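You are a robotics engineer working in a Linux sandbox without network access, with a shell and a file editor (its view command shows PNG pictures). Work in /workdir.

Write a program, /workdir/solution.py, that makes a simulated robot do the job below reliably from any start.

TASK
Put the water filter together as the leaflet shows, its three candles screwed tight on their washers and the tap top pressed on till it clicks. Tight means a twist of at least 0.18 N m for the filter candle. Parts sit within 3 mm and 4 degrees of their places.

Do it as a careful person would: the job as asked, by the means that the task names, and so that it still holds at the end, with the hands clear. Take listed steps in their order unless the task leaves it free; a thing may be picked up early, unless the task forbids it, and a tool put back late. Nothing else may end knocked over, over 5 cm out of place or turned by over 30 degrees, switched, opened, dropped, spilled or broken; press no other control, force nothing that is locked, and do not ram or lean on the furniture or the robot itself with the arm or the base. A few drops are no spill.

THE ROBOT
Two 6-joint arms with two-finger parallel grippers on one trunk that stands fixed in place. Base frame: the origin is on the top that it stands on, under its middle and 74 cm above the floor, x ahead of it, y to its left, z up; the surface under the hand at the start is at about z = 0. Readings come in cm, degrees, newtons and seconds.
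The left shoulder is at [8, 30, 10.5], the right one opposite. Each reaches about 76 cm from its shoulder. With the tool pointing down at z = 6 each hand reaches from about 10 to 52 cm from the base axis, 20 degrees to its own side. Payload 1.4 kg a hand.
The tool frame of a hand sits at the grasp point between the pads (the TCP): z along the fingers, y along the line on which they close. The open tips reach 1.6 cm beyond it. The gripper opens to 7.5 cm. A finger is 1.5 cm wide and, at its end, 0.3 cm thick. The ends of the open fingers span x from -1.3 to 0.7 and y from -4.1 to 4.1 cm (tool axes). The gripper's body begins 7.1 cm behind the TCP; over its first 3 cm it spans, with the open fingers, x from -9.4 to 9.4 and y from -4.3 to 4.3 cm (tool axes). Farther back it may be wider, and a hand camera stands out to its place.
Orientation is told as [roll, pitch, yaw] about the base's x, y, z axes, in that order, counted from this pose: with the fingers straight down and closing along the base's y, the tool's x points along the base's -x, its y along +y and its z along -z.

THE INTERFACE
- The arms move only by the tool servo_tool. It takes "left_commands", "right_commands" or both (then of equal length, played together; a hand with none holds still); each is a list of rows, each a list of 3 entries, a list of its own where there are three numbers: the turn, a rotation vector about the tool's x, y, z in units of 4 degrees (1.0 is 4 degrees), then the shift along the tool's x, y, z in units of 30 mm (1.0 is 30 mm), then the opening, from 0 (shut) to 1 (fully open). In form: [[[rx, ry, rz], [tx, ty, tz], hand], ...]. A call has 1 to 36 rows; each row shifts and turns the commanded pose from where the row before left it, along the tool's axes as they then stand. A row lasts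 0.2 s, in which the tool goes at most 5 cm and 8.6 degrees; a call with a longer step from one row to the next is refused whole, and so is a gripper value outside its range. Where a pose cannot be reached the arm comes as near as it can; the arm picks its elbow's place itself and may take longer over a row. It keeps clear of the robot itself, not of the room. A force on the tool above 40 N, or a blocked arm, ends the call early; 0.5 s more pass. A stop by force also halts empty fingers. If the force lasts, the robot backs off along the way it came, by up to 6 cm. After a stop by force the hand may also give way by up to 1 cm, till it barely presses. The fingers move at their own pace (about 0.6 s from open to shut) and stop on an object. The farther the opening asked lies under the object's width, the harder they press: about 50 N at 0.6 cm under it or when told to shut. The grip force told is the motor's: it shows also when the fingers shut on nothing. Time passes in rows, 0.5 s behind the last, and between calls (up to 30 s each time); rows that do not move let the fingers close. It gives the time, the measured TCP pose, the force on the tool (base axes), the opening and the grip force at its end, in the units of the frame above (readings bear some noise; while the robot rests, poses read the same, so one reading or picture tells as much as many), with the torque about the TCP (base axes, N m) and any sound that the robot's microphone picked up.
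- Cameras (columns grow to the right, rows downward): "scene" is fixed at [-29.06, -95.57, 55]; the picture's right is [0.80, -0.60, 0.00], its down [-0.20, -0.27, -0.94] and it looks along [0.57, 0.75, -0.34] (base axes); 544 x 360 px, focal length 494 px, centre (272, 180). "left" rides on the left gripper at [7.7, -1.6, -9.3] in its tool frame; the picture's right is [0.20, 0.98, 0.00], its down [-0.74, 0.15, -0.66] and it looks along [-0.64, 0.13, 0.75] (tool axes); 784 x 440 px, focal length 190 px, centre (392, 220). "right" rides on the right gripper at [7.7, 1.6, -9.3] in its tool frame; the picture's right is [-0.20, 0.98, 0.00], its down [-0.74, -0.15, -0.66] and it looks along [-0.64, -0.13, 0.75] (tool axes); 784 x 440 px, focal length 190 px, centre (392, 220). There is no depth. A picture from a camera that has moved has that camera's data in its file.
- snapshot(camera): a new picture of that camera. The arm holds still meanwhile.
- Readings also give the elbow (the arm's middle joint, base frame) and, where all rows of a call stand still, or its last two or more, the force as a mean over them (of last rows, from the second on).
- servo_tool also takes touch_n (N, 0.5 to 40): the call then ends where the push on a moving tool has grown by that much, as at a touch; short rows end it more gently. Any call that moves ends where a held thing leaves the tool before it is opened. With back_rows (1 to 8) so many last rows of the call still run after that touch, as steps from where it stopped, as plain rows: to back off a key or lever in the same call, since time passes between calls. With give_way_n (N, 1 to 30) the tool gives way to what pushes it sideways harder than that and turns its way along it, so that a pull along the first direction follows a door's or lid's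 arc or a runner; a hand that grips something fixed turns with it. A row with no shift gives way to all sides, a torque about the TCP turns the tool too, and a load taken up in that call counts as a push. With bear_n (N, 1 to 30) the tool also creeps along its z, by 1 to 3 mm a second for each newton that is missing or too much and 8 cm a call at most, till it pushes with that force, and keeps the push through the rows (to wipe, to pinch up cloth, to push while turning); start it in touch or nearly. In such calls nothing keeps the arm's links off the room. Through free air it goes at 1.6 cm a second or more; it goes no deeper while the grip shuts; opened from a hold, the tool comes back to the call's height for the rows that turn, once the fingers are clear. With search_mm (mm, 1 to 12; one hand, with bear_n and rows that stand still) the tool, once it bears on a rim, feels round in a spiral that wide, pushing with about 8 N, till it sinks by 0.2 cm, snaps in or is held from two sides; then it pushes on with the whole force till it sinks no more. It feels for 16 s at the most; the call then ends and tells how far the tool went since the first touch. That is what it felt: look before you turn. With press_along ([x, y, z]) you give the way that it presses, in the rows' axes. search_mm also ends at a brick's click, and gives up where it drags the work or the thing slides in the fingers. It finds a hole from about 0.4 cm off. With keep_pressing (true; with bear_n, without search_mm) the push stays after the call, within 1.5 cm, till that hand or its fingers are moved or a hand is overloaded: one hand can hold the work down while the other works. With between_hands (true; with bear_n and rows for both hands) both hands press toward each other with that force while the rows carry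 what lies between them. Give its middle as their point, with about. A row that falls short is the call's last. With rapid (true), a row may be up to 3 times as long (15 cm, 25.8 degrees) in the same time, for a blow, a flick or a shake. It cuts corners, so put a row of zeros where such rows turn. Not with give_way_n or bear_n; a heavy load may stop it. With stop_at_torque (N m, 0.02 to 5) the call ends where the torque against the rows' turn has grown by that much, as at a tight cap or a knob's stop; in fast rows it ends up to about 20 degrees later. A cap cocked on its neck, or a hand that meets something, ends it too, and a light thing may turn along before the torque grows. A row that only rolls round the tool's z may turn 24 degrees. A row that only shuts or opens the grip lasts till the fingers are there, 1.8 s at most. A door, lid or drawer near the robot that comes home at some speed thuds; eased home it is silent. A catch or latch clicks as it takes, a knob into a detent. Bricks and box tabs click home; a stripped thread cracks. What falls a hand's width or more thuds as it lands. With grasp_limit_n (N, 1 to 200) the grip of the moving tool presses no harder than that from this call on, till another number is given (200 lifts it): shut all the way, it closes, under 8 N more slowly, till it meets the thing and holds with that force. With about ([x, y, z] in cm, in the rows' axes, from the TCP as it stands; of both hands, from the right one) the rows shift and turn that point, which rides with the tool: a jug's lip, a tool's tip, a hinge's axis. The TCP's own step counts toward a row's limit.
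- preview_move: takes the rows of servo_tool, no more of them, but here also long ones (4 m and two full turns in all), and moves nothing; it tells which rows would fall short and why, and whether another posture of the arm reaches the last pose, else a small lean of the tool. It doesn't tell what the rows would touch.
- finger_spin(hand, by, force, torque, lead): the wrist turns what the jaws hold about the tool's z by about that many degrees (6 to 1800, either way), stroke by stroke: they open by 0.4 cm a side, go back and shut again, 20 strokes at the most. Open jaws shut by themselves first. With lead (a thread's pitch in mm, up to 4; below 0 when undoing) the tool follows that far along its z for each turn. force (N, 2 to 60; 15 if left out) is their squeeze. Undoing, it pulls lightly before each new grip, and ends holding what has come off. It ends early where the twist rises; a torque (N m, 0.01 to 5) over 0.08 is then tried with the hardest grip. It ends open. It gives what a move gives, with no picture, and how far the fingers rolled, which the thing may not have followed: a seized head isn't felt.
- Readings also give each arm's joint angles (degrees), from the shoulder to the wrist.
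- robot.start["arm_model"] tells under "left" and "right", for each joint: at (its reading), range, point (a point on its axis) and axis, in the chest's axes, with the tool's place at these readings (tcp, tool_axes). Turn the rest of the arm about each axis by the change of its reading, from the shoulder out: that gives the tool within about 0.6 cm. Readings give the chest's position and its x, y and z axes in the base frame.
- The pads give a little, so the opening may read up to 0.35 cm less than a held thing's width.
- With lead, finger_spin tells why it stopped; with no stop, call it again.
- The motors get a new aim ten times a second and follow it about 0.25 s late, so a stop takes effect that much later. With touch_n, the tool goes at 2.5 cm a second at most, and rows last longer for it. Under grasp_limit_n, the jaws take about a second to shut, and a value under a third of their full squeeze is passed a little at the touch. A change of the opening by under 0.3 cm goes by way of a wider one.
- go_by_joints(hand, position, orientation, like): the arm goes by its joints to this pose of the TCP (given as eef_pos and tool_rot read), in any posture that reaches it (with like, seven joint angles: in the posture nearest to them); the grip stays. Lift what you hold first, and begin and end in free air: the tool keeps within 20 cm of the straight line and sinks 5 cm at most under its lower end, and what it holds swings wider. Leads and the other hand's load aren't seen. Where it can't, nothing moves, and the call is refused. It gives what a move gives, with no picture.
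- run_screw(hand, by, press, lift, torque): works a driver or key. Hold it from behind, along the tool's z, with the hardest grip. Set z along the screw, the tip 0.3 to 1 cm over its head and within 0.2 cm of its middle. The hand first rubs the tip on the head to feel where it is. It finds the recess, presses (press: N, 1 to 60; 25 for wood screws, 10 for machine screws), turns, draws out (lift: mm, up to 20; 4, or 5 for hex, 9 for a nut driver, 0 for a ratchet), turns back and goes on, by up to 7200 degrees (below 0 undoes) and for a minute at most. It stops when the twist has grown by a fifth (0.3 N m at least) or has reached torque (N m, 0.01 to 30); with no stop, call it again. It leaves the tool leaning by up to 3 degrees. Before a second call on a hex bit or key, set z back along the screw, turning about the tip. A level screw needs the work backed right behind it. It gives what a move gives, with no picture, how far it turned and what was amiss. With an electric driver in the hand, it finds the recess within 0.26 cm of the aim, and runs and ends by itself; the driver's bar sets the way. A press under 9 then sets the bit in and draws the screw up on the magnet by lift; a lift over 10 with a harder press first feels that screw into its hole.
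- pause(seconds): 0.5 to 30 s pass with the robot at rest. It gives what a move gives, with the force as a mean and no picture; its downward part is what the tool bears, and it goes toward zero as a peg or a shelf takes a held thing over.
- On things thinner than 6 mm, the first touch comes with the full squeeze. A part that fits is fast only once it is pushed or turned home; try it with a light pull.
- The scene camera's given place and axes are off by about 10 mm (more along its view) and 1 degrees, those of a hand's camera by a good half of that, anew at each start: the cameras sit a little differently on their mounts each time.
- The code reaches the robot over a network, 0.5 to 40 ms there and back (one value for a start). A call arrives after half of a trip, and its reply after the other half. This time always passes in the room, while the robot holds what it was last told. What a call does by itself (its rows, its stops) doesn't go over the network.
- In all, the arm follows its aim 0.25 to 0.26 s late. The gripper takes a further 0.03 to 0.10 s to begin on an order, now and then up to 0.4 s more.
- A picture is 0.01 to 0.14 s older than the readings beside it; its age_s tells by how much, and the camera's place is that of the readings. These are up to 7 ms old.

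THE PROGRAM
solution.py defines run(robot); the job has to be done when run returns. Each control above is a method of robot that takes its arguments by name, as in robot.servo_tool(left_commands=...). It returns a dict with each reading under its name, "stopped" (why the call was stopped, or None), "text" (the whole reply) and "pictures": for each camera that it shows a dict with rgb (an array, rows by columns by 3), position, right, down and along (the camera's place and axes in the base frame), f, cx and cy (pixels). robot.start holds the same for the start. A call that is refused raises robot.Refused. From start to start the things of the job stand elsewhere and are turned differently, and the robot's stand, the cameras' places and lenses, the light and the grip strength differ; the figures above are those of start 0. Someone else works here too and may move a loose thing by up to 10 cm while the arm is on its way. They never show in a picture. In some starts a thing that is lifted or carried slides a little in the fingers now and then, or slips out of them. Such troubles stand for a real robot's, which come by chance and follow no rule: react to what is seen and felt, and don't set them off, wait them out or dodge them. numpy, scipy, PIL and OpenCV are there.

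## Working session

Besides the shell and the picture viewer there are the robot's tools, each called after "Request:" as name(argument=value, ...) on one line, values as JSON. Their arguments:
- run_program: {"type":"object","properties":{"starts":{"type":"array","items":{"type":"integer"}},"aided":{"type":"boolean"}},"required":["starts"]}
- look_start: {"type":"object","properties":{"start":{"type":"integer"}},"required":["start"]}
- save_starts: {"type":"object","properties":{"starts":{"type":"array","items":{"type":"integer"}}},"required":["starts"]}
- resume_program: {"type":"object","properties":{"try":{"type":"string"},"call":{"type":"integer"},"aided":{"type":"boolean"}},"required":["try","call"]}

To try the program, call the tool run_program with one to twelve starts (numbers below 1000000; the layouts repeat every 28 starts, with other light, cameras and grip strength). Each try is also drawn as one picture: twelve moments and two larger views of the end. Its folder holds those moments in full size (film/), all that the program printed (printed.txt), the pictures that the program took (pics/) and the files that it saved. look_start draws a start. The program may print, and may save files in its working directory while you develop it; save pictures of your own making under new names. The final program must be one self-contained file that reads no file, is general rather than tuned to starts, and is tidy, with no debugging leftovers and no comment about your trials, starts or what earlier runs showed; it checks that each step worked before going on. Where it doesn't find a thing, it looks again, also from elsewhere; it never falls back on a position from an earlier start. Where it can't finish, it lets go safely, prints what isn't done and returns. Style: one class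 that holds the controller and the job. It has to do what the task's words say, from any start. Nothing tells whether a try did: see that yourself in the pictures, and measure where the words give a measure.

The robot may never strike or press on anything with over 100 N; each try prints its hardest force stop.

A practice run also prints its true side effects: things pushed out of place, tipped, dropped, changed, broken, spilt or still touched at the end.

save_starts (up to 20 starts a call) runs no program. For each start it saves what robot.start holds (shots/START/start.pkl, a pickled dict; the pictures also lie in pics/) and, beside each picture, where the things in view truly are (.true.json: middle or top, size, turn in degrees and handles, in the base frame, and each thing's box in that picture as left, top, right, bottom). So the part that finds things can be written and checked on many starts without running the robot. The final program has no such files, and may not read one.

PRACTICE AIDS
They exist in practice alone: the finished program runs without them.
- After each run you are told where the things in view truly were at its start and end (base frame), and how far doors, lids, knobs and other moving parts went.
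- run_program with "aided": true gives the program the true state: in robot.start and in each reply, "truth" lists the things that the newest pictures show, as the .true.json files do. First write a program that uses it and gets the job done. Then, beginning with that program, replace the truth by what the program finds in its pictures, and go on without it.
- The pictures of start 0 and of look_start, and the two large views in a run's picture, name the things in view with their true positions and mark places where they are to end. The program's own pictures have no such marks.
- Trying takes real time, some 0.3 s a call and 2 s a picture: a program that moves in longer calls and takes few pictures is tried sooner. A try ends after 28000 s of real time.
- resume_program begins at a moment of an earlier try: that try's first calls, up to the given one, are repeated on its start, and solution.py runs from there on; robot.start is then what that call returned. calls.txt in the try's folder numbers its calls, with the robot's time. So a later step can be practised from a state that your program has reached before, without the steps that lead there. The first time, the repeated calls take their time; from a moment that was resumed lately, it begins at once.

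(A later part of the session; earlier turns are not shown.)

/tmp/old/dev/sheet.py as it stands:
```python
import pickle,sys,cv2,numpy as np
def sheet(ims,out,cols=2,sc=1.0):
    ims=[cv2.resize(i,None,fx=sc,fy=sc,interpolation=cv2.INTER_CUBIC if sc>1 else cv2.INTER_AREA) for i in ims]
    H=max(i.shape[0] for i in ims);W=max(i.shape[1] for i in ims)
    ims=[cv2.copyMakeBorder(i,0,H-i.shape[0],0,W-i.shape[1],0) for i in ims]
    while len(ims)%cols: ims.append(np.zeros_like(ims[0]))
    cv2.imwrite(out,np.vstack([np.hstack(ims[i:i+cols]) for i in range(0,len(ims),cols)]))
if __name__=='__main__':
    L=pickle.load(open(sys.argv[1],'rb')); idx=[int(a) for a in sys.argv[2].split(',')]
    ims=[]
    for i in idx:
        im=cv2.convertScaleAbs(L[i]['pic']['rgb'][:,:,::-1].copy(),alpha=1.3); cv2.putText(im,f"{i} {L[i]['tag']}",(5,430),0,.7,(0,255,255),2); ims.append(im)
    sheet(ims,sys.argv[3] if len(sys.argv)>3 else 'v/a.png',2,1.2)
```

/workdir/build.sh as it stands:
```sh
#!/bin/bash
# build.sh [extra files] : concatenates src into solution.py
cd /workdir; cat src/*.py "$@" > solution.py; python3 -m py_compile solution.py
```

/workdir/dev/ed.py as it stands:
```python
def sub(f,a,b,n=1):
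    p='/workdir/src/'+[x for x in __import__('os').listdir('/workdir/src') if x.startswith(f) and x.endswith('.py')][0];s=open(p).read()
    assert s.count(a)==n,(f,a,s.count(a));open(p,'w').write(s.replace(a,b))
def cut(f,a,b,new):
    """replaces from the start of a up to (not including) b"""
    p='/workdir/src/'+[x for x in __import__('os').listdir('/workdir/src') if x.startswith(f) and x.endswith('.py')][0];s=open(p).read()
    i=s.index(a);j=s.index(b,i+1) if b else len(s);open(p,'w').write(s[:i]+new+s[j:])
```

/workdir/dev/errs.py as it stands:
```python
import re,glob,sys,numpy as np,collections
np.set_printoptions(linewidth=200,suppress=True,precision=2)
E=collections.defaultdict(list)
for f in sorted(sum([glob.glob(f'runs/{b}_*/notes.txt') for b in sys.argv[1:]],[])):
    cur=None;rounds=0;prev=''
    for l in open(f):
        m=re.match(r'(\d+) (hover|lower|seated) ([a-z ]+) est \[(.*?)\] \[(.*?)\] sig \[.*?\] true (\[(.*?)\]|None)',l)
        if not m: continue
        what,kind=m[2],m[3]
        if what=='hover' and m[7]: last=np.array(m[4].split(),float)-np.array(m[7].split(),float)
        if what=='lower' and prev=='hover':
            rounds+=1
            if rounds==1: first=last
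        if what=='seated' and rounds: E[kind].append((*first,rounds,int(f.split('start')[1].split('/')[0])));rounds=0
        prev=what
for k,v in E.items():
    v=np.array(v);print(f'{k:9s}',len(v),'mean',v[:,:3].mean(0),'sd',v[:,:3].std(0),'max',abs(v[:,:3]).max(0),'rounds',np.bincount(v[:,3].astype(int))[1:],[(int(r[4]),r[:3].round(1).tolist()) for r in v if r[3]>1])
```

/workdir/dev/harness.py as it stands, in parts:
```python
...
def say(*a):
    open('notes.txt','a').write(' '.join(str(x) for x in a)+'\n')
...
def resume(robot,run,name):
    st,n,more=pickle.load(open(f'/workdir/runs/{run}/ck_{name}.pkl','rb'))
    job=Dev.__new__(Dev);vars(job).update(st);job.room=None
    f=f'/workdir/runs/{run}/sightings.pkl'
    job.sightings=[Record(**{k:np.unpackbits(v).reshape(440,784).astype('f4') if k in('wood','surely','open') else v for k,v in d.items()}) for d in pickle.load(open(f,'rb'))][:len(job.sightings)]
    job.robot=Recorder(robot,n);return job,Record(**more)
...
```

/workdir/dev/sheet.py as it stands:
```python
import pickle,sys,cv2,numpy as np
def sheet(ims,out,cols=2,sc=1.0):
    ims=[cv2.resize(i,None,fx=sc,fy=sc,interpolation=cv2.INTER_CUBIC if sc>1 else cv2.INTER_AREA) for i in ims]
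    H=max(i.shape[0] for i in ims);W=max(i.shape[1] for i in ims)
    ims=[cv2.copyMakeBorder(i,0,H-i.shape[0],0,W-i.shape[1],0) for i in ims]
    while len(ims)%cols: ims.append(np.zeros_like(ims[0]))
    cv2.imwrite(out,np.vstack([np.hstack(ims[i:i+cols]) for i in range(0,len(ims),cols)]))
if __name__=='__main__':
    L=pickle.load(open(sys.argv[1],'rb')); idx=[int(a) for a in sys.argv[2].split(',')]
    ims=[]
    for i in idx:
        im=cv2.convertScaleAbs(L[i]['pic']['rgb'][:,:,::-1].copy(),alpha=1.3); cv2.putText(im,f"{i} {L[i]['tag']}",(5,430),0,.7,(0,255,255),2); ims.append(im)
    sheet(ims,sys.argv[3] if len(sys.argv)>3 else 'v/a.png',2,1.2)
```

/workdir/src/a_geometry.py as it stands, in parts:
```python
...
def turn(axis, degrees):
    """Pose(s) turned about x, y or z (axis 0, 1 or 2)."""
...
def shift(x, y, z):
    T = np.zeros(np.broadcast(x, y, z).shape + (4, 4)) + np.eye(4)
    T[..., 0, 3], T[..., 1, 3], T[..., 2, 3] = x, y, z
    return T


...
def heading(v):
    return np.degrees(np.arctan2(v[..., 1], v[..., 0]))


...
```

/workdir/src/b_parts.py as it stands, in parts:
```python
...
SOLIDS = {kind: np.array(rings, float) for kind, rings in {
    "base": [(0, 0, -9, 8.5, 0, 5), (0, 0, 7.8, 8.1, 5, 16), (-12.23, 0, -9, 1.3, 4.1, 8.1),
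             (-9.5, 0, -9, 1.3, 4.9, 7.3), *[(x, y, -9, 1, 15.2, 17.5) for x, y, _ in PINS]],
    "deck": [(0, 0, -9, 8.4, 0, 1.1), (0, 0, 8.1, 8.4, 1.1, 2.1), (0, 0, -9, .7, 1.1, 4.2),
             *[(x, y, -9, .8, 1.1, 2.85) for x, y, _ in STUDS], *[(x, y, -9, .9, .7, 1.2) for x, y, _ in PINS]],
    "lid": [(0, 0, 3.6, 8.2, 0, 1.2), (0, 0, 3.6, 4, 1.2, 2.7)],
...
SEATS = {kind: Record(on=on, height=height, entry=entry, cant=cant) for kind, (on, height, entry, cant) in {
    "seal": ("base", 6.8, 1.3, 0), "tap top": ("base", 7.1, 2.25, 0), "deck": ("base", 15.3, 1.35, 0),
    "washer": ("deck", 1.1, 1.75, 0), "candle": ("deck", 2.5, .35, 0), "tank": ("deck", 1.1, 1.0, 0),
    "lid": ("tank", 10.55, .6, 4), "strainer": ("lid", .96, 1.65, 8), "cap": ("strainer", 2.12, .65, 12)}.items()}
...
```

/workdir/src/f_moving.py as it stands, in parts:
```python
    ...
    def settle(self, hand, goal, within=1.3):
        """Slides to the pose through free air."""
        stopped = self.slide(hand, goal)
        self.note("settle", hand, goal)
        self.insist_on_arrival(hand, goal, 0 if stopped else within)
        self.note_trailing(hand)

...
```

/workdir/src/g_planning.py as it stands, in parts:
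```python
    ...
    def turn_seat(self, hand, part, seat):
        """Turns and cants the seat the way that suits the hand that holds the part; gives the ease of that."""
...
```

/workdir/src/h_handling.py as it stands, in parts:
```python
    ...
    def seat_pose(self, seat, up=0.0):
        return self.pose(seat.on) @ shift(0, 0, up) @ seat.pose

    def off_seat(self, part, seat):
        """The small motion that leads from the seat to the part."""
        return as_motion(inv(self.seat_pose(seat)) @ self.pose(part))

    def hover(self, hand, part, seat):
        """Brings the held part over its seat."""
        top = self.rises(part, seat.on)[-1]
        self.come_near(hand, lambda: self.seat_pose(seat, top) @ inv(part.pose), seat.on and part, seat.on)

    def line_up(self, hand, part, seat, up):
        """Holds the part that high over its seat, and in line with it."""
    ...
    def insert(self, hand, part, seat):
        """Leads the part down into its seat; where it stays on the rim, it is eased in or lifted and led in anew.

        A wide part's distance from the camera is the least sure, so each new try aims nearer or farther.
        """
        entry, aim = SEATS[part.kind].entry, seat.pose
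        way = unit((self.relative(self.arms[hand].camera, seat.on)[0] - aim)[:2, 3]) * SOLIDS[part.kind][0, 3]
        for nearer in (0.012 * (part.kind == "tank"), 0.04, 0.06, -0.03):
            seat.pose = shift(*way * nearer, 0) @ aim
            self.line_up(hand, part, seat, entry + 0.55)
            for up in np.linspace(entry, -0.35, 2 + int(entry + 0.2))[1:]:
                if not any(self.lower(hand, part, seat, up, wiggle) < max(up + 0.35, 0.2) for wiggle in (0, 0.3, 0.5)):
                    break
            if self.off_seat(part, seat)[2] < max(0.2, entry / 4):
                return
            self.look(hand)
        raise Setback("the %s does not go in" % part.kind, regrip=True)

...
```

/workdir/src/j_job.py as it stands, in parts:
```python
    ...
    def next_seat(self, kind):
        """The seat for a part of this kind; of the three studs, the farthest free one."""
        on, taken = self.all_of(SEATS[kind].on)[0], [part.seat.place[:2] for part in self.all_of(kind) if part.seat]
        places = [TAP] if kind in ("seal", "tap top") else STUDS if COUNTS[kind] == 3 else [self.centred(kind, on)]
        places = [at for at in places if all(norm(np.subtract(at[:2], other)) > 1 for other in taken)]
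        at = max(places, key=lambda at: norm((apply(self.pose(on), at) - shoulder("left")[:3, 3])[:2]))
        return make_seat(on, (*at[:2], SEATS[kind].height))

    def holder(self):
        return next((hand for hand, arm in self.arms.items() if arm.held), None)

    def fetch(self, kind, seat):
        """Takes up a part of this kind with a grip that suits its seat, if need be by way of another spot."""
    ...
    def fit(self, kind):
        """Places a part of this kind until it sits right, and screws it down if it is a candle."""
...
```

Request:
run_program(starts=[638,617,76,91], aided=true)

```text
start 638: the program ran to its end; ended at 949 s after 618 calls; force stops 0; side effects: none; picture: runs/043_start638/film.png
truly, at the start (base frame, cm): water filter base middle [36.0, 12.5, 8.8], turned -91.0 degrees; tap seal middle [26.3, -1.8, 1.3], turned 72.0 degrees; candle deck middle [27.6, 39.6, 2.1], turned -179.0 degrees; sealing washer middle [19.3, -7.1, 0.4], turned 44.0 degrees; sealing washer middle [6.8, 5.6, 0.4], turned -175.0 degrees; sealing washer middle [17.1, 2.5, 0.4], turned -27.0 degrees; upper tank middle [49.0, 35.1, 5.6], turned 104.0 degrees; filter lid middle [25.5, -20.5, 1.4], turned -90.0 degrees; strainer cup middle [42.1, -7.5, 1.4], turned -38.0 degrees; filler cap middle [41.4, -19.7, 1.5], turned -102.0 degrees; tap top middle [9.8, -13.0, 1.6], turned 39.0 degrees; filter candle middle [15.0, 24.5, 4.2], turned -66.0 degrees; filter candle middle [57.2, 18.8, 4.2], turned 139.0 degrees; filter candle middle [15.8, 10.5, 4.2], turned -16.0 degrees; idli mould middle [41.5, -37.3, 2.1], turned -110.0 degrees; idli mould middle [25.0, -38.3, 2.1], turned -55.0 degrees
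truly, at the end (base frame, cm): water filter base middle [36.0, 13.4, 8.8], turned -98.0 degrees; candle deck middle [37.2, 12.5, 17.4], turned 142.0 degrees; upper tank middle [37.8, 13.2, 22.0], turned 69.0 degrees; filter lid middle [37.9, 13.2, 28.3], turned -41.0 degrees; strainer cup middle [37.9, 13.1, 29.3], turned -57.0 degrees; filler cap middle [37.9, 13.1, 31.5], turned -61.0 degrees; tap top middle [25.7, 14.8, 8.7], turned 132.0 degrees; filter candle middle [33.6, 13.8, 21.4], turned -143.0 degrees; filter candle middle [40.4, 16.4, 21.4], turned -27.0 degrees; idli mould middle [25.0, -38.3, 2.1], turned -55.0 degrees; idli mould middle [22.9, -54.0, 2.1], turned -90.0 degrees; steamer hood middle [46.0, -55.0, 8.8], turned -90.0 degrees; idli mould middle [41.5, -37.3, 2.1], turned -110.0 degrees; post knob middle [18.0, -67.0, 1.1], turned -90.0 degrees
The water filter is put together.

start 617: the program ran to its end; ended at 835 s after 561 calls; force stops 0; side effects: none; picture: runs/043_start617/film.png
truly, at the start (base frame, cm): water filter base middle [36.8, 40.2, 8.8], turned -87.0 degrees; tap seal middle [19.7, 51.1, 1.3], turned 103.0 degrees; candle deck middle [31.7, 70.6, 2.1], turned -82.0 degrees; sealing washer middle [17.6, 22.4, 0.4], turned 89.0 degrees; sealing washer middle [35.4, 55.9, 0.4], turned -24.0 degrees; sealing washer middle [18.1, 38.3, 0.4], turned -37.0 degrees; upper tank middle [59.3, 60.7, 5.6], turned -94.0 degrees; filter lid middle [21.6, 9.6, 1.4], turned -90.0 degrees; strainer cup middle [40.2, 19.4, 1.4], turned 16.0 degrees; filler cap middle [42.5, 7.9, 1.5], turned 91.0 degrees; tap top middle [17.2, 32.0, 1.6], turned 13.0 degrees; filter candle middle [8.0, 60.9, 4.2],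 turned -34.0 degrees; filter candle middle [24.8, 23.4, 4.2], turned 168.0 degrees; filter candle middle [5.1, 45.1, 4.2], turned 18.0 degrees; idli mould middle [22.9, -24.0, 2.1], turned -90.0 degrees; steamer dish middle [32.5, -41.0, 7.9], turned -90.0 degrees
truly, at the end (base frame, cm): water filter base middle [36.0, 40.9, 8.8], turned -96.0 degrees; candle deck middle [38.7, 40.6, 17.4], turned -97.0 degrees; upper tank middle [37.9, 40.7, 22.0], turned -104.0 degrees; filter lid middle [37.8, 40.7, 28.3], turned -3.0 degrees; strainer cup middle [37.8, 40.8, 29.3], turned 47.0 degrees; filler cap middle [37.8, 40.8, 31.5], turned 98.0 degrees; tap top middle [25.7, 42.1, 8.7], turned -48.0 degrees; filter candle middle [40.4, 44.0, 21.4], turned -115.0 degrees; filter candle middle [39.5, 36.8, 21.4], turned 147.0 degrees; filter candle middle [33.7, 41.2, 21.4], turned -108.0 degrees; steamer dish middle [32.5, -41.0, 7.9], turned -90.0 degrees; idli middle [29.0, -58.7, 1.5], turned -90.0 degrees; idli mould middle [22.9, -24.0, 2.1], turned -90.0 degrees; steamer hood middle [46.0, -25.0, 8.8], turned -90.0 degrees; idli middle [36.8, -58.7, 1.5], turned -90.0 degrees; idli middle [29.0, -66.5, 1.5], turned -90.0 degrees
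The water filter is put together.

start 76: the program ran to its end; ended at 876 s after 566 calls; force stops 0; side effects: none; picture: runs/043_start76/film.png
truly, at the start (base frame, cm): water filter base middle [39.7, 5.0, 8.8], turned -90.0 degrees; candle deck middle [28.5, 35.3, 2.1], turned -1.0 degrees; sealing washer middle [14.4, 10.0, 0.4], turned -13.0 degrees; sealing washer middle [22.7, -0.2, 0.4], turned -74.0 degrees; sealing washer middle [23.7, -11.3, 0.4], turned -36.0 degrees; upper tank middle [56.5, 36.1, 5.6], turned -169.0 degrees; filter lid middle [23.9, -24.4, 1.4], turned -88.0 degrees; strainer cup middle [49.6, -11.9, 1.4], turned -104.0 degrees; filler cap middle [47.8, -24.5, 1.5], turned -21.0 degrees; tap top middle [45.3, 18.7, 1.6], turned -15.0 degrees; filter candle middle [15.6, -3.2, 4.2], turned 101.0 degrees; filter candle middle [13.6, 21.6, 4.2], turned -71.0 degrees; filter candle middle [33.7, 19.3, 4.2], turned -176.0 degrees; idli mould middle [46.5, -42.3, 2.1], turned -110.0 degrees; idli mould middle [30.0, -43.3, 2.1], turned -55.0 degrees; water filter leaflet middle [66.9, -15.0, 13.3], turned -90.0 degrees
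truly, at the end (base frame, cm): water filter base middle [39.4, 6.4, 8.8], turned -99.0 degrees; candle deck middle [42.1, 6.0, 17.4], turned -99.0 degrees; upper tank middle [41.3, 6.1, 22.0], turned 145.0 degrees; filter lid middle [41.4, 6.1, 28.3], turned -38.0 degrees; strainer cup middle [41.4, 6.1, 29.3], turned -84.0 degrees; filler cap middle [41.4, 6.1, 31.5], turned 44.0 degrees; tap top middle [29.1, 7.9, 8.7], turned 14.0 degrees; filter candle middle [43.9, 9.4, 21.4], turned 123.0 degrees; filter candle middle [37.1, 6.8, 21.4], turned -140.0 degrees; idli mould middle [30.0, -43.3, 2.1], turned -55.0 degrees; idli mould middle [27.9, -59.0, 2.1], turned -90.0 degrees; idli mould middle [46.5, -42.3, 2.1], turned -110.0 degrees; steamer hood middle [51.0, -60.0, 8.8], turned -90.0 degrees
The water filter is put together.

start 91: the program ran to its end; ended at 850 s after 568 calls; force stops 0; side effects: none; picture: runs/043_start91/film.png
truly, at the start (base frame, cm): water filter base middle [39.7, 5.0, 8.8], turned -90.0 degrees; tap seal middle [54.2, -5.7, 1.3], turned -69.0 degrees; candle deck middle [32.3, 35.9, 2.1], turned -96.0 degrees; sealing washer middle [34.6, 19.6, 0.4], turned 80.0 degrees; sealing washer middle [29.5, -12.0, 0.4], turned 99.0 degrees; sealing washer middle [14.4, -13.5, 0.4], turned 125.0 degrees; upper tank middle [53.0, 24.7, 5.6], turned -5.0 degrees; filter lid middle [30.5, -25.5, 1.4], turned -90.0 degrees; strainer cup middle [40.9, -9.8, 1.4], turned -88.0 degrees; filler cap middle [47.5, -25.4, 1.5], turned -62.0 degrees; tap top middle [54.8, 11.4, 1.6], turned -179.0 degrees; filter candle middle [18.2, 6.2, 4.2], turned 41.0 degrees; filter candle middle [25.1, 20.9, 4.2], turned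 -149.0 degrees; filter candle middle [9.9, 1.1, 4.2], turned 124.0 degrees; idli mould middle [46.5, -42.3, 2.1], turned -110.0 degrees; idli mould middle [30.0, -43.3, 2.1], turned -55.0 degrees
truly, at the end (base frame, cm): water filter base middle [39.6, 5.2, 8.8], turned -92.0 degrees; candle deck middle [42.3, 5.1, 17.4], turned -93.0 degrees; sealing washer middle [37.3, 5.3, 16.8], turned 117.0 degrees; sealing washer middle [43.4, 1.4, 16.8], turned 112.0 degrees; upper tank middle [41.5, 5.0, 22.0], turned -33.0 degrees; filter lid middle [41.5, 5.0, 28.3], turned -51.0 degrees; strainer cup middle [41.5, 5.0, 29.3], turned -101.0 degrees; filler cap middle [41.6, 4.9, 31.5], turned -30.0 degrees; tap top middle [29.3, 5.5, 8.7], turned -131.0 degrees; filter candle middle [43.4, 1.4, 21.4], turned 82.0 degrees; filter candle middle [43.7, 8.6, 21.4], turned 147.0 degrees; filter candle middle [37.2, 5.3, 21.4], turned -172.0 degrees; idli mould middle [30.0, -43.3, 2.1], turned -55.0 degrees; idli mould middle [27.9, -59.0, 2.1], turned -90.0 degrees; idli mould middle [46.5, -42.3, 2.1], turned -110.0 degrees; steamer hood middle [51.0, -60.0, 8.8], turned -90.0 degrees
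The water filter is put together.
```

```bash
cd /workdir; python3 dev/errs.py 043 | cut -c1-200; grep -h -E "SETBACK|HEARD.*STOPPED [^N]" runs/043_*/notes.txt | head; for s in 638 617; do grep "tank est" runs/043_start$s/notes.txt | cut -c1-200; done
```

```text
seal      4 mean [-0.11 -0.02 -0.05] sd [0.04 0.06 0.03] max [0.15 0.11 0.1 ] rounds [4] []
tap top   4 mean [-0.04  0.07 -0.01] sd [0.05 0.04 0.01] max [0.08 0.13 0.02] rounds [4] []
deck      4 mean [-0.14  0.02  0.03] sd [0.1  0.04 0.03] max [0.26 0.07 0.08] rounds [4] []
washer    12 mean [ 0.02 -0.04  0.01] sd [0.07 0.05 0.02] max [0.17 0.13 0.05] rounds [12] []
candle    12 mean [ 0.06 -0.04  0.  ] sd [0.06 0.09 0.06] max [0.13 0.18 0.15] rounds [12] []
tank      4 mean [-0.21 -0.08  0.13] sd [0.18 0.23 0.13] max [0.5  0.4  0.34] rounds [3 0 0 0 1] [(638, [-0.5, -0.4, 0.3])]
lid       4 mean [-0.09 -0.11  0.11] sd [0.05 0.06 0.04] max [0.14 0.19 0.17] rounds [4] []
strainer  4 mean [0.06 0.03 0.24] sd [0.12 0.03 0.32] max [0.24 0.06 0.76] rounds [4] []
cap       4 mean [ 0.14 -0.07  0.46] sd [0.16 0.11 0.25] max [0.4  0.25 0.86] rounds [4] []
248 servo_tool HEARD None STOPPED stopped in row 3 (left hand): the torque grew by the amount asked; the commanded pose is now the measured one
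344 servo_tool HEARD None STOPPED stopped in row 3 (left hand): the torque grew by the amount asked; the commanded pose is now the measured one
446 servo_tool HEARD None STOPPED stopped in row 5 (left hand): the torque grew by the amount asked; the commanded pose is now the measured one
535 servo_tool HEARD thud STOPPED stopped in row 16 (left hand): the held thing left the tool; the commanded pose is now the measured one
535 SETBACK the cap has slipped out of the fingers ['place', 'hover', 'come_near', 'go', 'play']
150 SETBACK the left hand was held up ['place', 'fetch', 'pick', 'settle', 'insist_on_arrival']
154 SETBACK the washer is not where it was ['place', 'hover', 'come_near', 'confirm']
258 servo_tool HEARD None STOPPED stopped in row 4 (left hand): the torque grew by the amount asked; the commanded pose is now the measured one
353 servo_tool HEARD None STOPPED stopped in row 4 (left hand): the torque grew by the amount asked; the commanded pose is now the measured one
467 servo_tool HEARD None STOPPED stopped in row 2 (left hand): the torque grew by the amount asked; the commanded pose is now the measured one
492 hover tank est [-0.03  0.1   1.34] [ 0.   0.5 -0.2] sig [0.09 0.09 0.08] true [0.47 0.5  1.  ] 2 0 F [1.1, -0.3, 0.8]
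493 lower tank est [0.02 0.1  1.04] [ 0.3 -0.8  0.2] sig [0.09 0.09 0.08] true [0.39 0.44 1.  ] 0 0 F [-0.8, 0.8, 0.9] 0.32 0
494 lower tank est [0.53 0.28 1.05] [ 0.3 -1.5  0.3] sig [0.09 0.09 0.08] true [0.85 0.67 0.9 ] 1 0 F [0.5, 0.5, -0.9] 0.32 0.3
495 lower tank est [0.51 0.28 1.09] [ 0.  -1.5  0.2] sig [0.09 0.09 0.08] true [0.85 0.67 0.9 ] 1 0 F [0.0, -0.3, 0.1] 0.32 0.5
498 hover tank est [0.02 0.04 1.57] [-0.6  0.   0.3] sig [0.09 0.08 0.08] true [0.47 0.45 1.2 ] 1 0 F [-0.5, -0.9, -2.6]
499 lower tank est [0.48 0.18 1.05] [ 0.3 -1.6  0.2] sig [0.09 0.08 0.08] true [0.77 0.55 0.9 ] 1 0 F [0.8, -0.3, 1.8] 0.32 0
500 lower tank est [0.42 0.16 1.05] [ 0.3 -1.4  0. ] sig [0.09 0.08 0.08] true [0.77 0.55 0.9 ] 1 0 F [-0.4, 0.5, 0.2] 0.32 0.3
501 lower tank est [0.44 0.19 1.02] [ 0.4 -1.5  0.1] sig [0.09 0.08 0.08] true [0.77 0.55 0.9 ] 1 0 F [-0.7, 0.8, -0.6] 0.32 0.5
504 hover tank est [-0.01 -0.01  1.57] [-0.2 -0.1  0. ] sig [0.08 0.08 0.08] true [0.48 0.32 1.3 ] 1 0 F [-0.4, -0.3, -2.1]
505 lower tank est [0.45 0.29 1.03] [ 0.5 -1.3  0.3] sig [0.08 0.08 0.08] true [0.79 0.56 0.8 ] 1 0 F [0.2, 0.1, 1.7] 0.32 0
506 lower tank est [0.52 0.29 1.04] [ 0.6 -1.5  0.2] sig [0.08 0.08 0.08] true [0.87 0.62 0.8 ] 1 0 F [-0.1, -0.1, -0.9] 0.32 0.3
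507 lower tank est [0.44 0.24 1.03] [ 0.5 -1.6  0.2] sig [0.08 0.08 0.08] true [0.79 0.56 0.8 ] 1 0 F [-0.9, 0.5, -0.3] 0.32 0.5
510 hover tank est [-0.13  0.28  1.32] [0.3 0.1 0.3] sig [0.08 0.08 0.08] true [0.35 0.56 1.  ] 1 0 F [0.3, 0.2, -2.7]
511 hover tank est [-0.1   0.15  1.46] [0.3 0.1 0.3] sig [0.08 0.08 0.08] true [0.42 0.48 1.2 ] 1 0 F [-0.3, 0.0, -1.8]
512 hover tank est [-0.04  0.08  1.56] [0.1 0.  0.1] sig [0.08 0.08 0.08] true [0.48 0.41 1.3 ] 1 0 F [-0.5, -0.3, -2.1]
513 lower tank est [0.48 0.12 1.03] [ 0.2 -1.1  0.1] sig [0.08 0.08 0.08] true [0.84 0.43 0.9 ] 0 0 F [-0.5, -0.2, 3.3] 0.32 0
514 lower tank est [0.47 0.05 1.05] [ 0.1 -1.2  0. ] sig [0.08 0.08 0.08] true [0.84 0.43 0.9 ] 1 0 F [-0.1, 0.7, -0.2] 0.32 0.3
515 lower tank est [ 0.47 -0.03  1.05] [-0.1 -1.2  0. ] sig [0.08 0.08 0.08] true [0.82 0.29 0.9 ] 1 0 F [-0.6, 0.4, 0.7] 0.32 0.5
523 lower tank est [0.28 0.03 0.14] [-0.1 -0.6  0.1] sig [0.39 0.36 0.09] true None 0 None F [1.3, 0.7, 0.0] -0.3 0.0
541 hover tank est [-0.22  0.    1.52] [ 0.1  0.6 -0.4] sig [0.09 0.09 0.08] true [0.06 0.2  1.3 ] 1 0 F [1.1, -0.6, -0.1]
542 hover tank est [-0.22  0.    1.5 ] [ 0.1  0.6 -0.4] sig [0.09 0.09 0.08] true [0.06 0.2  1.3 ] 1 0 F [0.6, -0.2, -1.0]
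543 hover tank est [0.04 0.02 1.59] [-0.1  0.2  0.2] sig [0.09 0.09 0.08] true [0.27 0.26 1.5 ] 0 0 F [0.6, 0.6, -1.0]
544 lower tank est [ 0.01 -0.08  0.56] [-0.1  0.1  0.1] sig [0.09 0.09 0.08] true [0.2  0.19 0.5 ] 0 0 F [0.2, 0.6, -0.9] 0.32 0
545 lower tank est [ 0.04 -0.07  0.04] [ 0.1 -0.4  0.1] sig [0.09 0.09 0.08] true [ 0.13  0.12 -0.  ] 0 0 F [0.3, 0.0, 1.3] -0.35 0
549 seated tank est [-0.01  0.07 -0.01] [0.  0.3 0. ] sig [0.09 0.06 0.06] true [ 0.1   0.05 -0.  ] 0 0 F [-0.8, 0.4, -0.7]
475 hover tank est [-0.23  0.03  1.41] [-0.1  0.7 -0.1] sig [0.07 0.07 0.06] true [-0.13  0.08  1.3 ] 1 0 F [0.8, 0.4, 0.1]
476 hover tank est [-0.2  -0.01  1.41] [-0.1  0.7 -0.2] sig [0.07 0.07 0.06] true [-0.03  0.1   1.3 ] 1 0 F [0.7, -0.3, -1.4]
477 hover tank est [-0.06 -0.1   1.44] [-0.   0.3 -0.2] sig [0.07 0.07 0.06] true [-0.03  0.1   1.4 ] 0 0 F [1.3, 1.9, 0.3]
479 lower tank est [-0.04 -0.09  0.19] [-0.1  0.4  0. ] sig [0.08 0.08 0.08] true [0.09 0.03 0.2 ] 0 0 F [-0.2, 0.9, -0.7] 0.32 0
480 lower tank est [ 0.02  0.02 -0.  ] [ 0.2 -0.2  0. ] sig [0.08 0.08 0.08] true [ 0.09  0.03 -0.  ] 0 0 F [-0.4, 0.5, 1.5] -0.35 0
484 seated tank est [-0.03  0.02 -0.04] [-0.3 -0.2 -0. ] sig [0.1  0.06 0.06] true [-0.01  0.   -0.  ] 0 0 F [-0.2, 0.4, -0.7]
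```

```bash
cd /workdir; sed -n '/^47[0-9] plan tank/,/^498/p' runs/043_start638/notes.txt | cut -c1-200 | head -30; ls runs/043_start638/o04[89]* runs/043_start638/o054*; cat dev/ov.py
```

```text
478 plan tank [47.3 35.9 -0. ] left 1.72  tilt 48 yaw 20 
480 look left 
482 look left 
484 look left tank n54 sh0.96 col1.00 sur1 ok
486 shut 0.35 52.0 [-0.6, 0.0, 0.3] tip 9.19 [([48.9, 35.4, 5.6], 0)]
487 MISS 1.53 [-0.8, 0.3, -2.4]
488 look left tank n79 sh0.75 col0.99 sur7 ok
490 look left tank n75 sh0.81 col0.98 sur2 ok
492 look left tank n58 sh0.80 col0.98 sur1 ok
492 hover tank est [-0.03  0.1   1.34] [ 0.   0.5 -0.2] sig [0.09 0.09 0.08] true [0.47 0.5  1.  ] 2 0 F [1.1, -0.3, 0.8]
493 lower tank est [0.02 0.1  1.04] [ 0.3 -0.8  0.2] sig [0.09 0.09 0.08] true [0.39 0.44 1.  ] 0 0 F [-0.8, 0.8, 0.9] 0.32 0
494 lower tank est [0.53 0.28 1.05] [ 0.3 -1.5  0.3] sig [0.09 0.09 0.08] true [0.85 0.67 0.9 ] 1 0 F [0.5, 0.5, -0.9] 0.32 0.3
495 lower tank est [0.51 0.28 1.09] [ 0.  -1.5  0.2] sig [0.09 0.09 0.08] true [0.85 0.67 0.9 ] 1 0 F [0.0, -0.3, 0.1] 0.32 0.5
496 look left tank n58 sh0.80 col0.96 sur2 ok
498 look left tank n58 sh0.83 col0.97 sur0 ok
runs/043_start638/o0480.jpg
runs/043_start638/o0482.jpg
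runs/043_start638/o0484.jpg
runs/043_start638/o0488.jpg
runs/043_start638/o0490.jpg
runs/043_start638/o0492.jpg
runs/043_start638/o0496.jpg
runs/043_start638/o0498.jpg
runs/043_start638/o0541.jpg
runs/043_start638/o0549.jpg
import sys,cv2
from sheet import sheet
# ov.py RUN n1,n2,RUN2:n3 [all|box]
run=sys.argv[1];box=[int(a) for a in sys.argv[3].split(',')] if len(sys.argv)>3 and ',' in sys.argv[3] else [0,0,1568,880] if len(sys.argv)>3 else [380,100,1180,640]
ims=[]
for n in sys.argv[2].split(','):
    if ':' in n: run,n=n.split(':')
    im=cv2.imread(f'runs/{run}/o{int(n):04d}.jpg')[box[1]:box[3],box[0]:box[2]].copy();cv2.putText(im,run[4:]+' '+n,(5,25),0,.8,(0,255,255),2);ims.append(im)
sheet(ims,'v/a.png',2,min(1,900/(box[2]-box[0])))
```

```bash
cd /workdir; python3 dev/ov.py 043_start638 488,492,498,541 all
```

```text
(no output)
```

View /workdir/v/a.png

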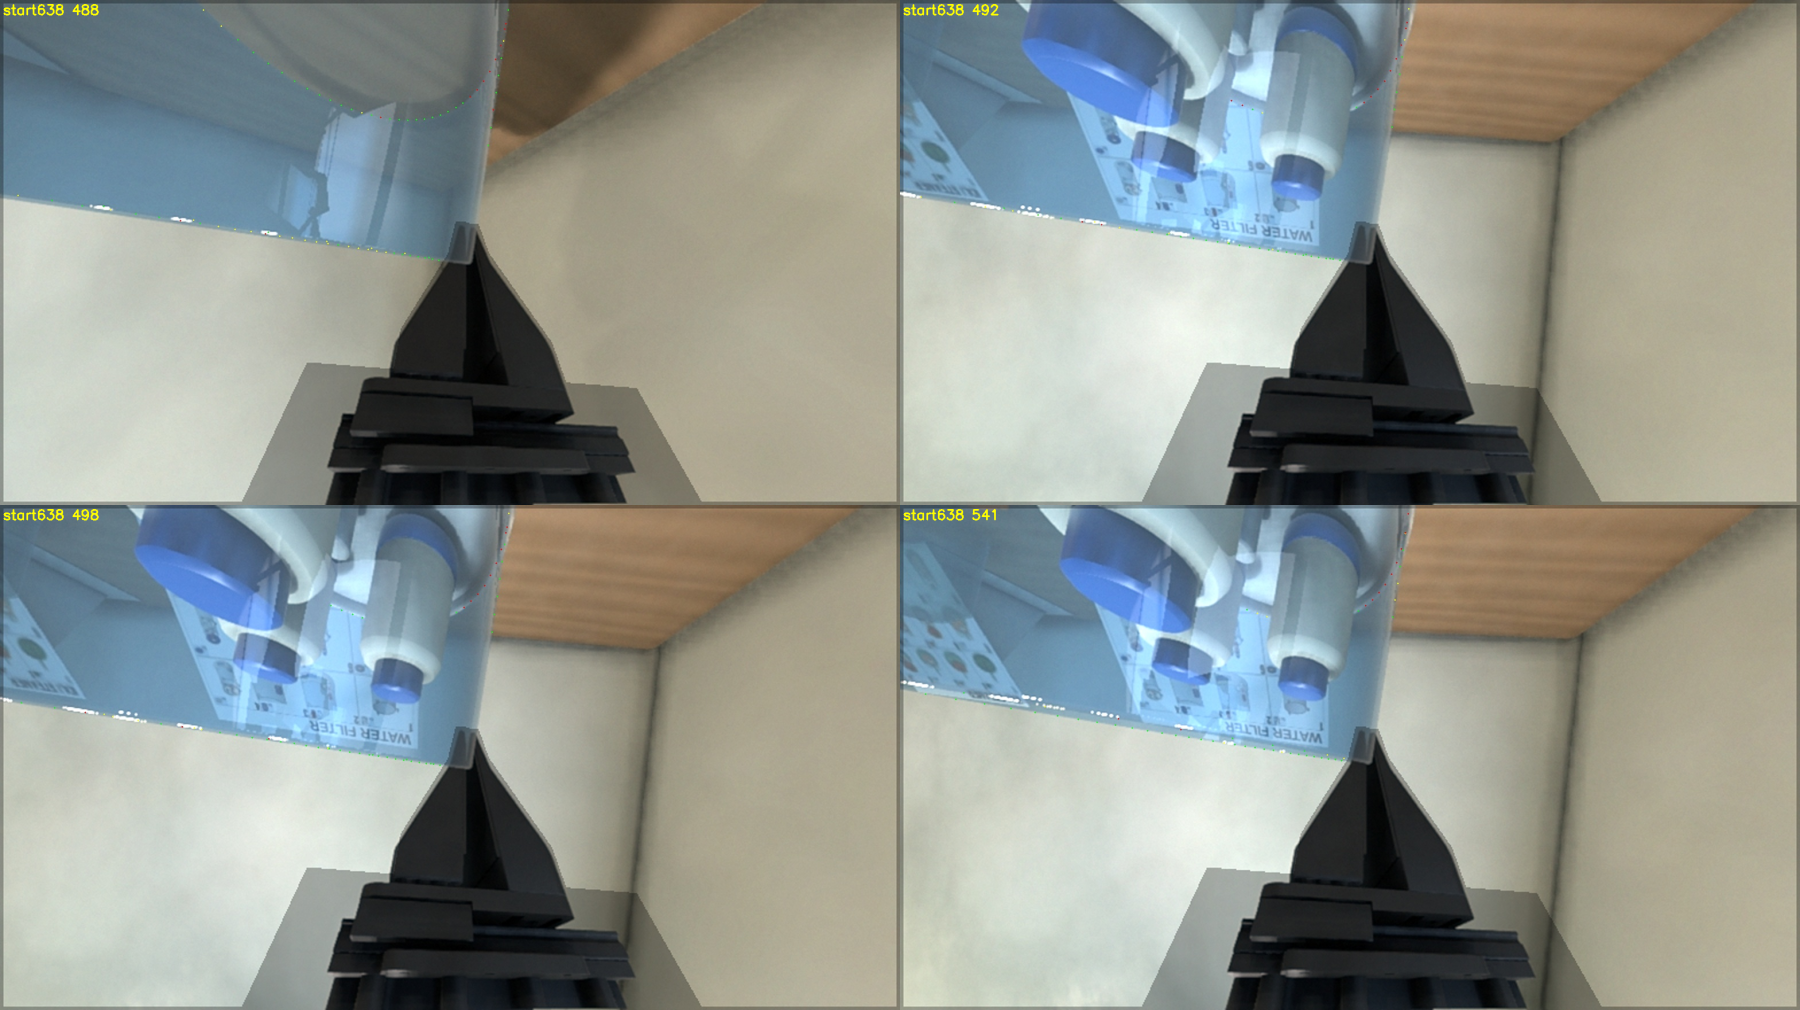

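```bash
cd /workdir; cat > dev/_e.py <<'EOF'
from ed import *
cut('h', '''        A wide part's distance from''', '''            self.line_up(''', '''        The soft arm gives way forward when a wide part bears on a rim, so the later tries aim farther back.
        """
        entry, aim = SEATS[part.kind].entry, seat.pose
        back = turn(2, heading((aim @ inv(part.pose))[:2, 1]) + 90)[:3, 0] * SOLIDS[part.kind][0, 3]
        for share in (0.015 * (part.kind == "tank"), 0.06, 0.1, 0.03):
            seat.pose = shift(*back * share) @ aim
''')
EOF
cd dev && python3 _e.py && cd .. && cat > dev/x10.py <<'EOF'
@guarded
def run(robot,box):
    job,_=resume(robot,'043_start638','9');box.append(job)
    job.fit('tank')
EOF
./build.sh dev/harness.py dev/x10.py; grep -E "checkpoint|STEP" runs/043_start638/notes.txt | tail -12
```

```text
366 STEP candle t 554.0 cpu 38
checkpoint 9 call 478
478 STEP tank t 735.1 cpu 45
checkpoint s516 call 516
checkpoint 10 call 549
549 STEP lid t 854.0 cpu 51
checkpoint 11 call 568
568 STEP strainer t 882.2 cpu 53
checkpoint 12 call 591
591 STEP cap t 911.4 cpu 55
checkpoint s595 call 595
checkpoint end call 618
```

Request:
resume_program(try="043_start638", call=478, aided=true)

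```text
start 638: the program ran to its end; ended at 763 s after 20 calls; force stops 0; side effects: none; picture: runs/044_start638/film.png
truly, at the start (base frame, cm): water filter base middle [36.0, 12.5, 8.8], turned -91.0 degrees; tap seal middle [26.3, -1.8, 1.3], turned 72.0 degrees; candle deck middle [27.6, 39.6, 2.1], turned -179.0 degrees; sealing washer middle [19.3, -7.1, 0.4], turned 44.0 degrees; sealing washer middle [6.8, 5.6, 0.4], turned -175.0 degrees; sealing washer middle [17.1, 2.5, 0.4], turned -27.0 degrees; upper tank middle [49.0, 35.1, 5.6], turned 104.0 degrees; filter lid middle [25.5, -20.5, 1.4], turned -90.0 degrees; strainer cup middle [42.1, -7.5, 1.4], turned -38.0 degrees; filler cap middle [41.4, -19.7, 1.5], turned -102.0 degrees; tap top middle [9.8, -13.0, 1.6], turned 39.0 degrees; filter candle middle [15.0, 24.5, 4.2], turned -66.0 degrees; filter candle middle [57.2, 18.8, 4.2], turned 139.0 degrees; filter candle middle [15.8, 10.5, 4.2], turned -16.0 degrees; idli mould middle [41.5, -37.3, 2.1], turned -110.0 degrees; idli mould middle [25.0, -38.3, 2.1], turned -55.0 degrees
truly, at the end (base frame, cm): water filter base middle [36.0, 13.4, 8.8], turned -98.0 degrees; candle deck middle [37.2, 12.5, 17.4], turned 142.0 degrees; sealing washer middle [40.4, 16.5, 16.8], turned -19.0 degrees; upper tank middle [37.7, 13.1, 22.0], turned 68.0 degrees; filter lid middle [25.5, -20.5, 1.4], turned -90.0 degrees; strainer cup middle [42.1, -7.5, 1.4], turned -38.0 degrees; filler cap middle [41.4, -19.7, 1.5], turned -102.0 degrees; tap top middle [25.7, 14.8, 8.7], turned 132.0 degrees; filter candle middle [33.6, 13.8, 21.4], turned -143.0 degrees; filter candle middle [39.3, 9.2, 21.4], turned 118.0 degrees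; filter candle middle [40.4, 16.4, 21.4], turned -27.0 degrees; idli mould middle [25.0, -38.3, 2.1], turned -55.0 degrees; idli mould middle [22.9, -54.0, 2.1], turned -90.0 degrees; steamer hood middle [46.0, -55.0, 8.8], turned -90.0 degrees; idli mould middle [41.5, -37.3, 2.1], turned -110.0 degrees; post knob middle [18.0, -67.0, 1.1], turned -90.0 degrees
```

```bash
cd /workdir; cut -c1-200 runs/044_start638/notes.txt
```

```text
478 plan tank [47.3 35.9 -0. ] left 1.72  tilt 48 yaw 20 
480 look left 
482 look left 
484 look left tank n58 sh0.90 col1.00 sur1 ok
486 shut 0.34 51.7 [0.2, -1.1, 0.5] tip 9.27 [([48.9, 35.3, 5.6], 0)]
487 MISS 1.47 [-1.1, -0.6, -2.0]
488 look left tank n80 sh0.91 col1.00 sur4 ok
490 look left tank n77 sh0.89 col0.98 sur1 ok
492 look left tank n59 sh0.72 col0.99 sur1 ok
492 hover tank est [-0.03  0.06  1.42] [ 0.1  0.5 -0.3] sig [0.09 0.09 0.08] true [0.15 0.16 1.3 ] 1 0 F [1.0, -0.5, -1.6]
493 lower tank est [-0.04  0.04  0.36] [ 0.1  0.4 -0.4] sig [0.09 0.09 0.08] true [0.15 0.16 0.3 ] 0 0 F [0.4, 0.5, -0.5] 0.32 0
494 lower tank est [0.04 0.02 0.05] [ 0.2 -0.2 -0.3] sig [0.09 0.09 0.08] true [ 0.22  0.09 -0.  ] 0 0 F [0.1, -0.6, -0.2] -0.35 0
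497 MISS 0.69 [0.8, -0.1, 1.1]
498 look left 
498 seated tank est [-0.01  0.01 -0.03] [0.2 0.2 0. ] sig [0.09 0.06 0.06] true [ 0.02 -0.02 -0.  ] 0 0 F [0.8, -0.1, 1.1]
checkpoint end call 498
```

```bash
cd /workdir; cat > dev/x10.py <<'EOF'
@guarded
def run(robot,box):
    job,_=resume(robot,'043_start638','9');box.append(job);job.pictures=False
    seat=job.next_seat('tank');job.fetch('tank',seat);hand=job.holder();part=job.arms[hand].held
    job.turn_seat(hand,part,seat);job.hover(hand,part,seat);aim=seat.pose
    H=turn(2,heading((aim@inv(part.pose))[:2,1])-90)
    for e in [(.5,.4),(.7,0),(.4,-.5),(-.5,0),(0,.6),(-.3,-.5)]:
        seat.pose=shift(*H[:3,:2]@e)@aim;n=job.robot.n
        try: job.insert(hand,part,seat);r='in'
        except Setback as s: r=s
        seat.pose=aim
        say('RESULT',e,r,job.robot.n-n,job.off_seat(part,seat)[:3])
        job.settle(hand,job.seat_pose(seat,1.6)@inv(part.pose))
EOF
./build.sh dev/harness.py dev/x10.py
```

```text
(no output)
```

Request:
resume_program(try="043_start638", call=478, aided=true)

```text
start 638: the program ran to its end; ended at 987 s after 136 calls; force stops 0; side effects: wf upper is still touched; picture: runs/045_start638/film.png
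truly, at the start (base frame, cm): water filter base middle [36.0, 12.5, 8.8], turned -91.0 degrees; tap seal middle [26.3, -1.8, 1.3], turned 72.0 degrees; candle deck middle [27.6, 39.6, 2.1], turned -179.0 degrees; sealing washer middle [19.3, -7.1, 0.4], turned 44.0 degrees; sealing washer middle [6.8, 5.6, 0.4], turned -175.0 degrees; sealing washer middle [17.1, 2.5, 0.4], turned -27.0 degrees; upper tank middle [49.0, 35.1, 5.6], turned 104.0 degrees; filter lid middle [25.5, -20.5, 1.4], turned -90.0 degrees; strainer cup middle [42.1, -7.5, 1.4], turned -38.0 degrees; filler cap middle [41.4, -19.7, 1.5], turned -102.0 degrees; tap top middle [9.8, -13.0, 1.6], turned 39.0 degrees; filter candle middle [15.0, 24.5, 4.2], turned -66.0 degrees; filter candle middle [57.2, 18.8, 4.2], turned 139.0 degrees; filter candle middle [15.8, 10.5, 4.2], turned -16.0 degrees; idli mould middle [41.5, -37.3, 2.1], turned -110.0 degrees; idli mould middle [25.0, -38.3, 2.1], turned -55.0 degrees
truly, at the end (base frame, cm): water filter base middle [36.0, 13.4, 8.8], turned -98.0 degrees; candle deck middle [37.3, 12.4, 17.4], turned 142.0 degrees; sealing washer middle [40.4, 16.5, 16.8], turned -19.0 degrees; upper tank middle [38.2, 13.0, 23.4], turned 71.0 degrees; filter lid middle [25.5, -20.5, 1.4], turned -90.0 degrees; strainer cup middle [42.1, -7.5, 1.4], turned -38.0 degrees; filler cap middle [41.4, -19.7, 1.5], turned -102.0 degrees; tap top middle [25.7, 14.8, 8.7], turned 132.0 degrees; filter candle middle [33.7, 13.7, 21.4], turned -143.0 degrees; filter candle middle [39.4, 9.2, 21.4], turned 119.0 degrees; filter candle middle [40.4, 16.4, 21.4], turned -26.0 degrees; idli mould middle [25.0, -38.3, 2.1], turned -55.0 degrees; idli mould middle [22.9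, -54.0, 2.1], turned -90.0 degrees; steamer hood middle [46.0, -55.0, 8.8], turned -90.0 degrees; idli mould middle [41.5, -37.3, 2.1], turned -110.0 degrees; post knob middle [18.0, -67.0, 1.1], turned -90.0 degrees
```

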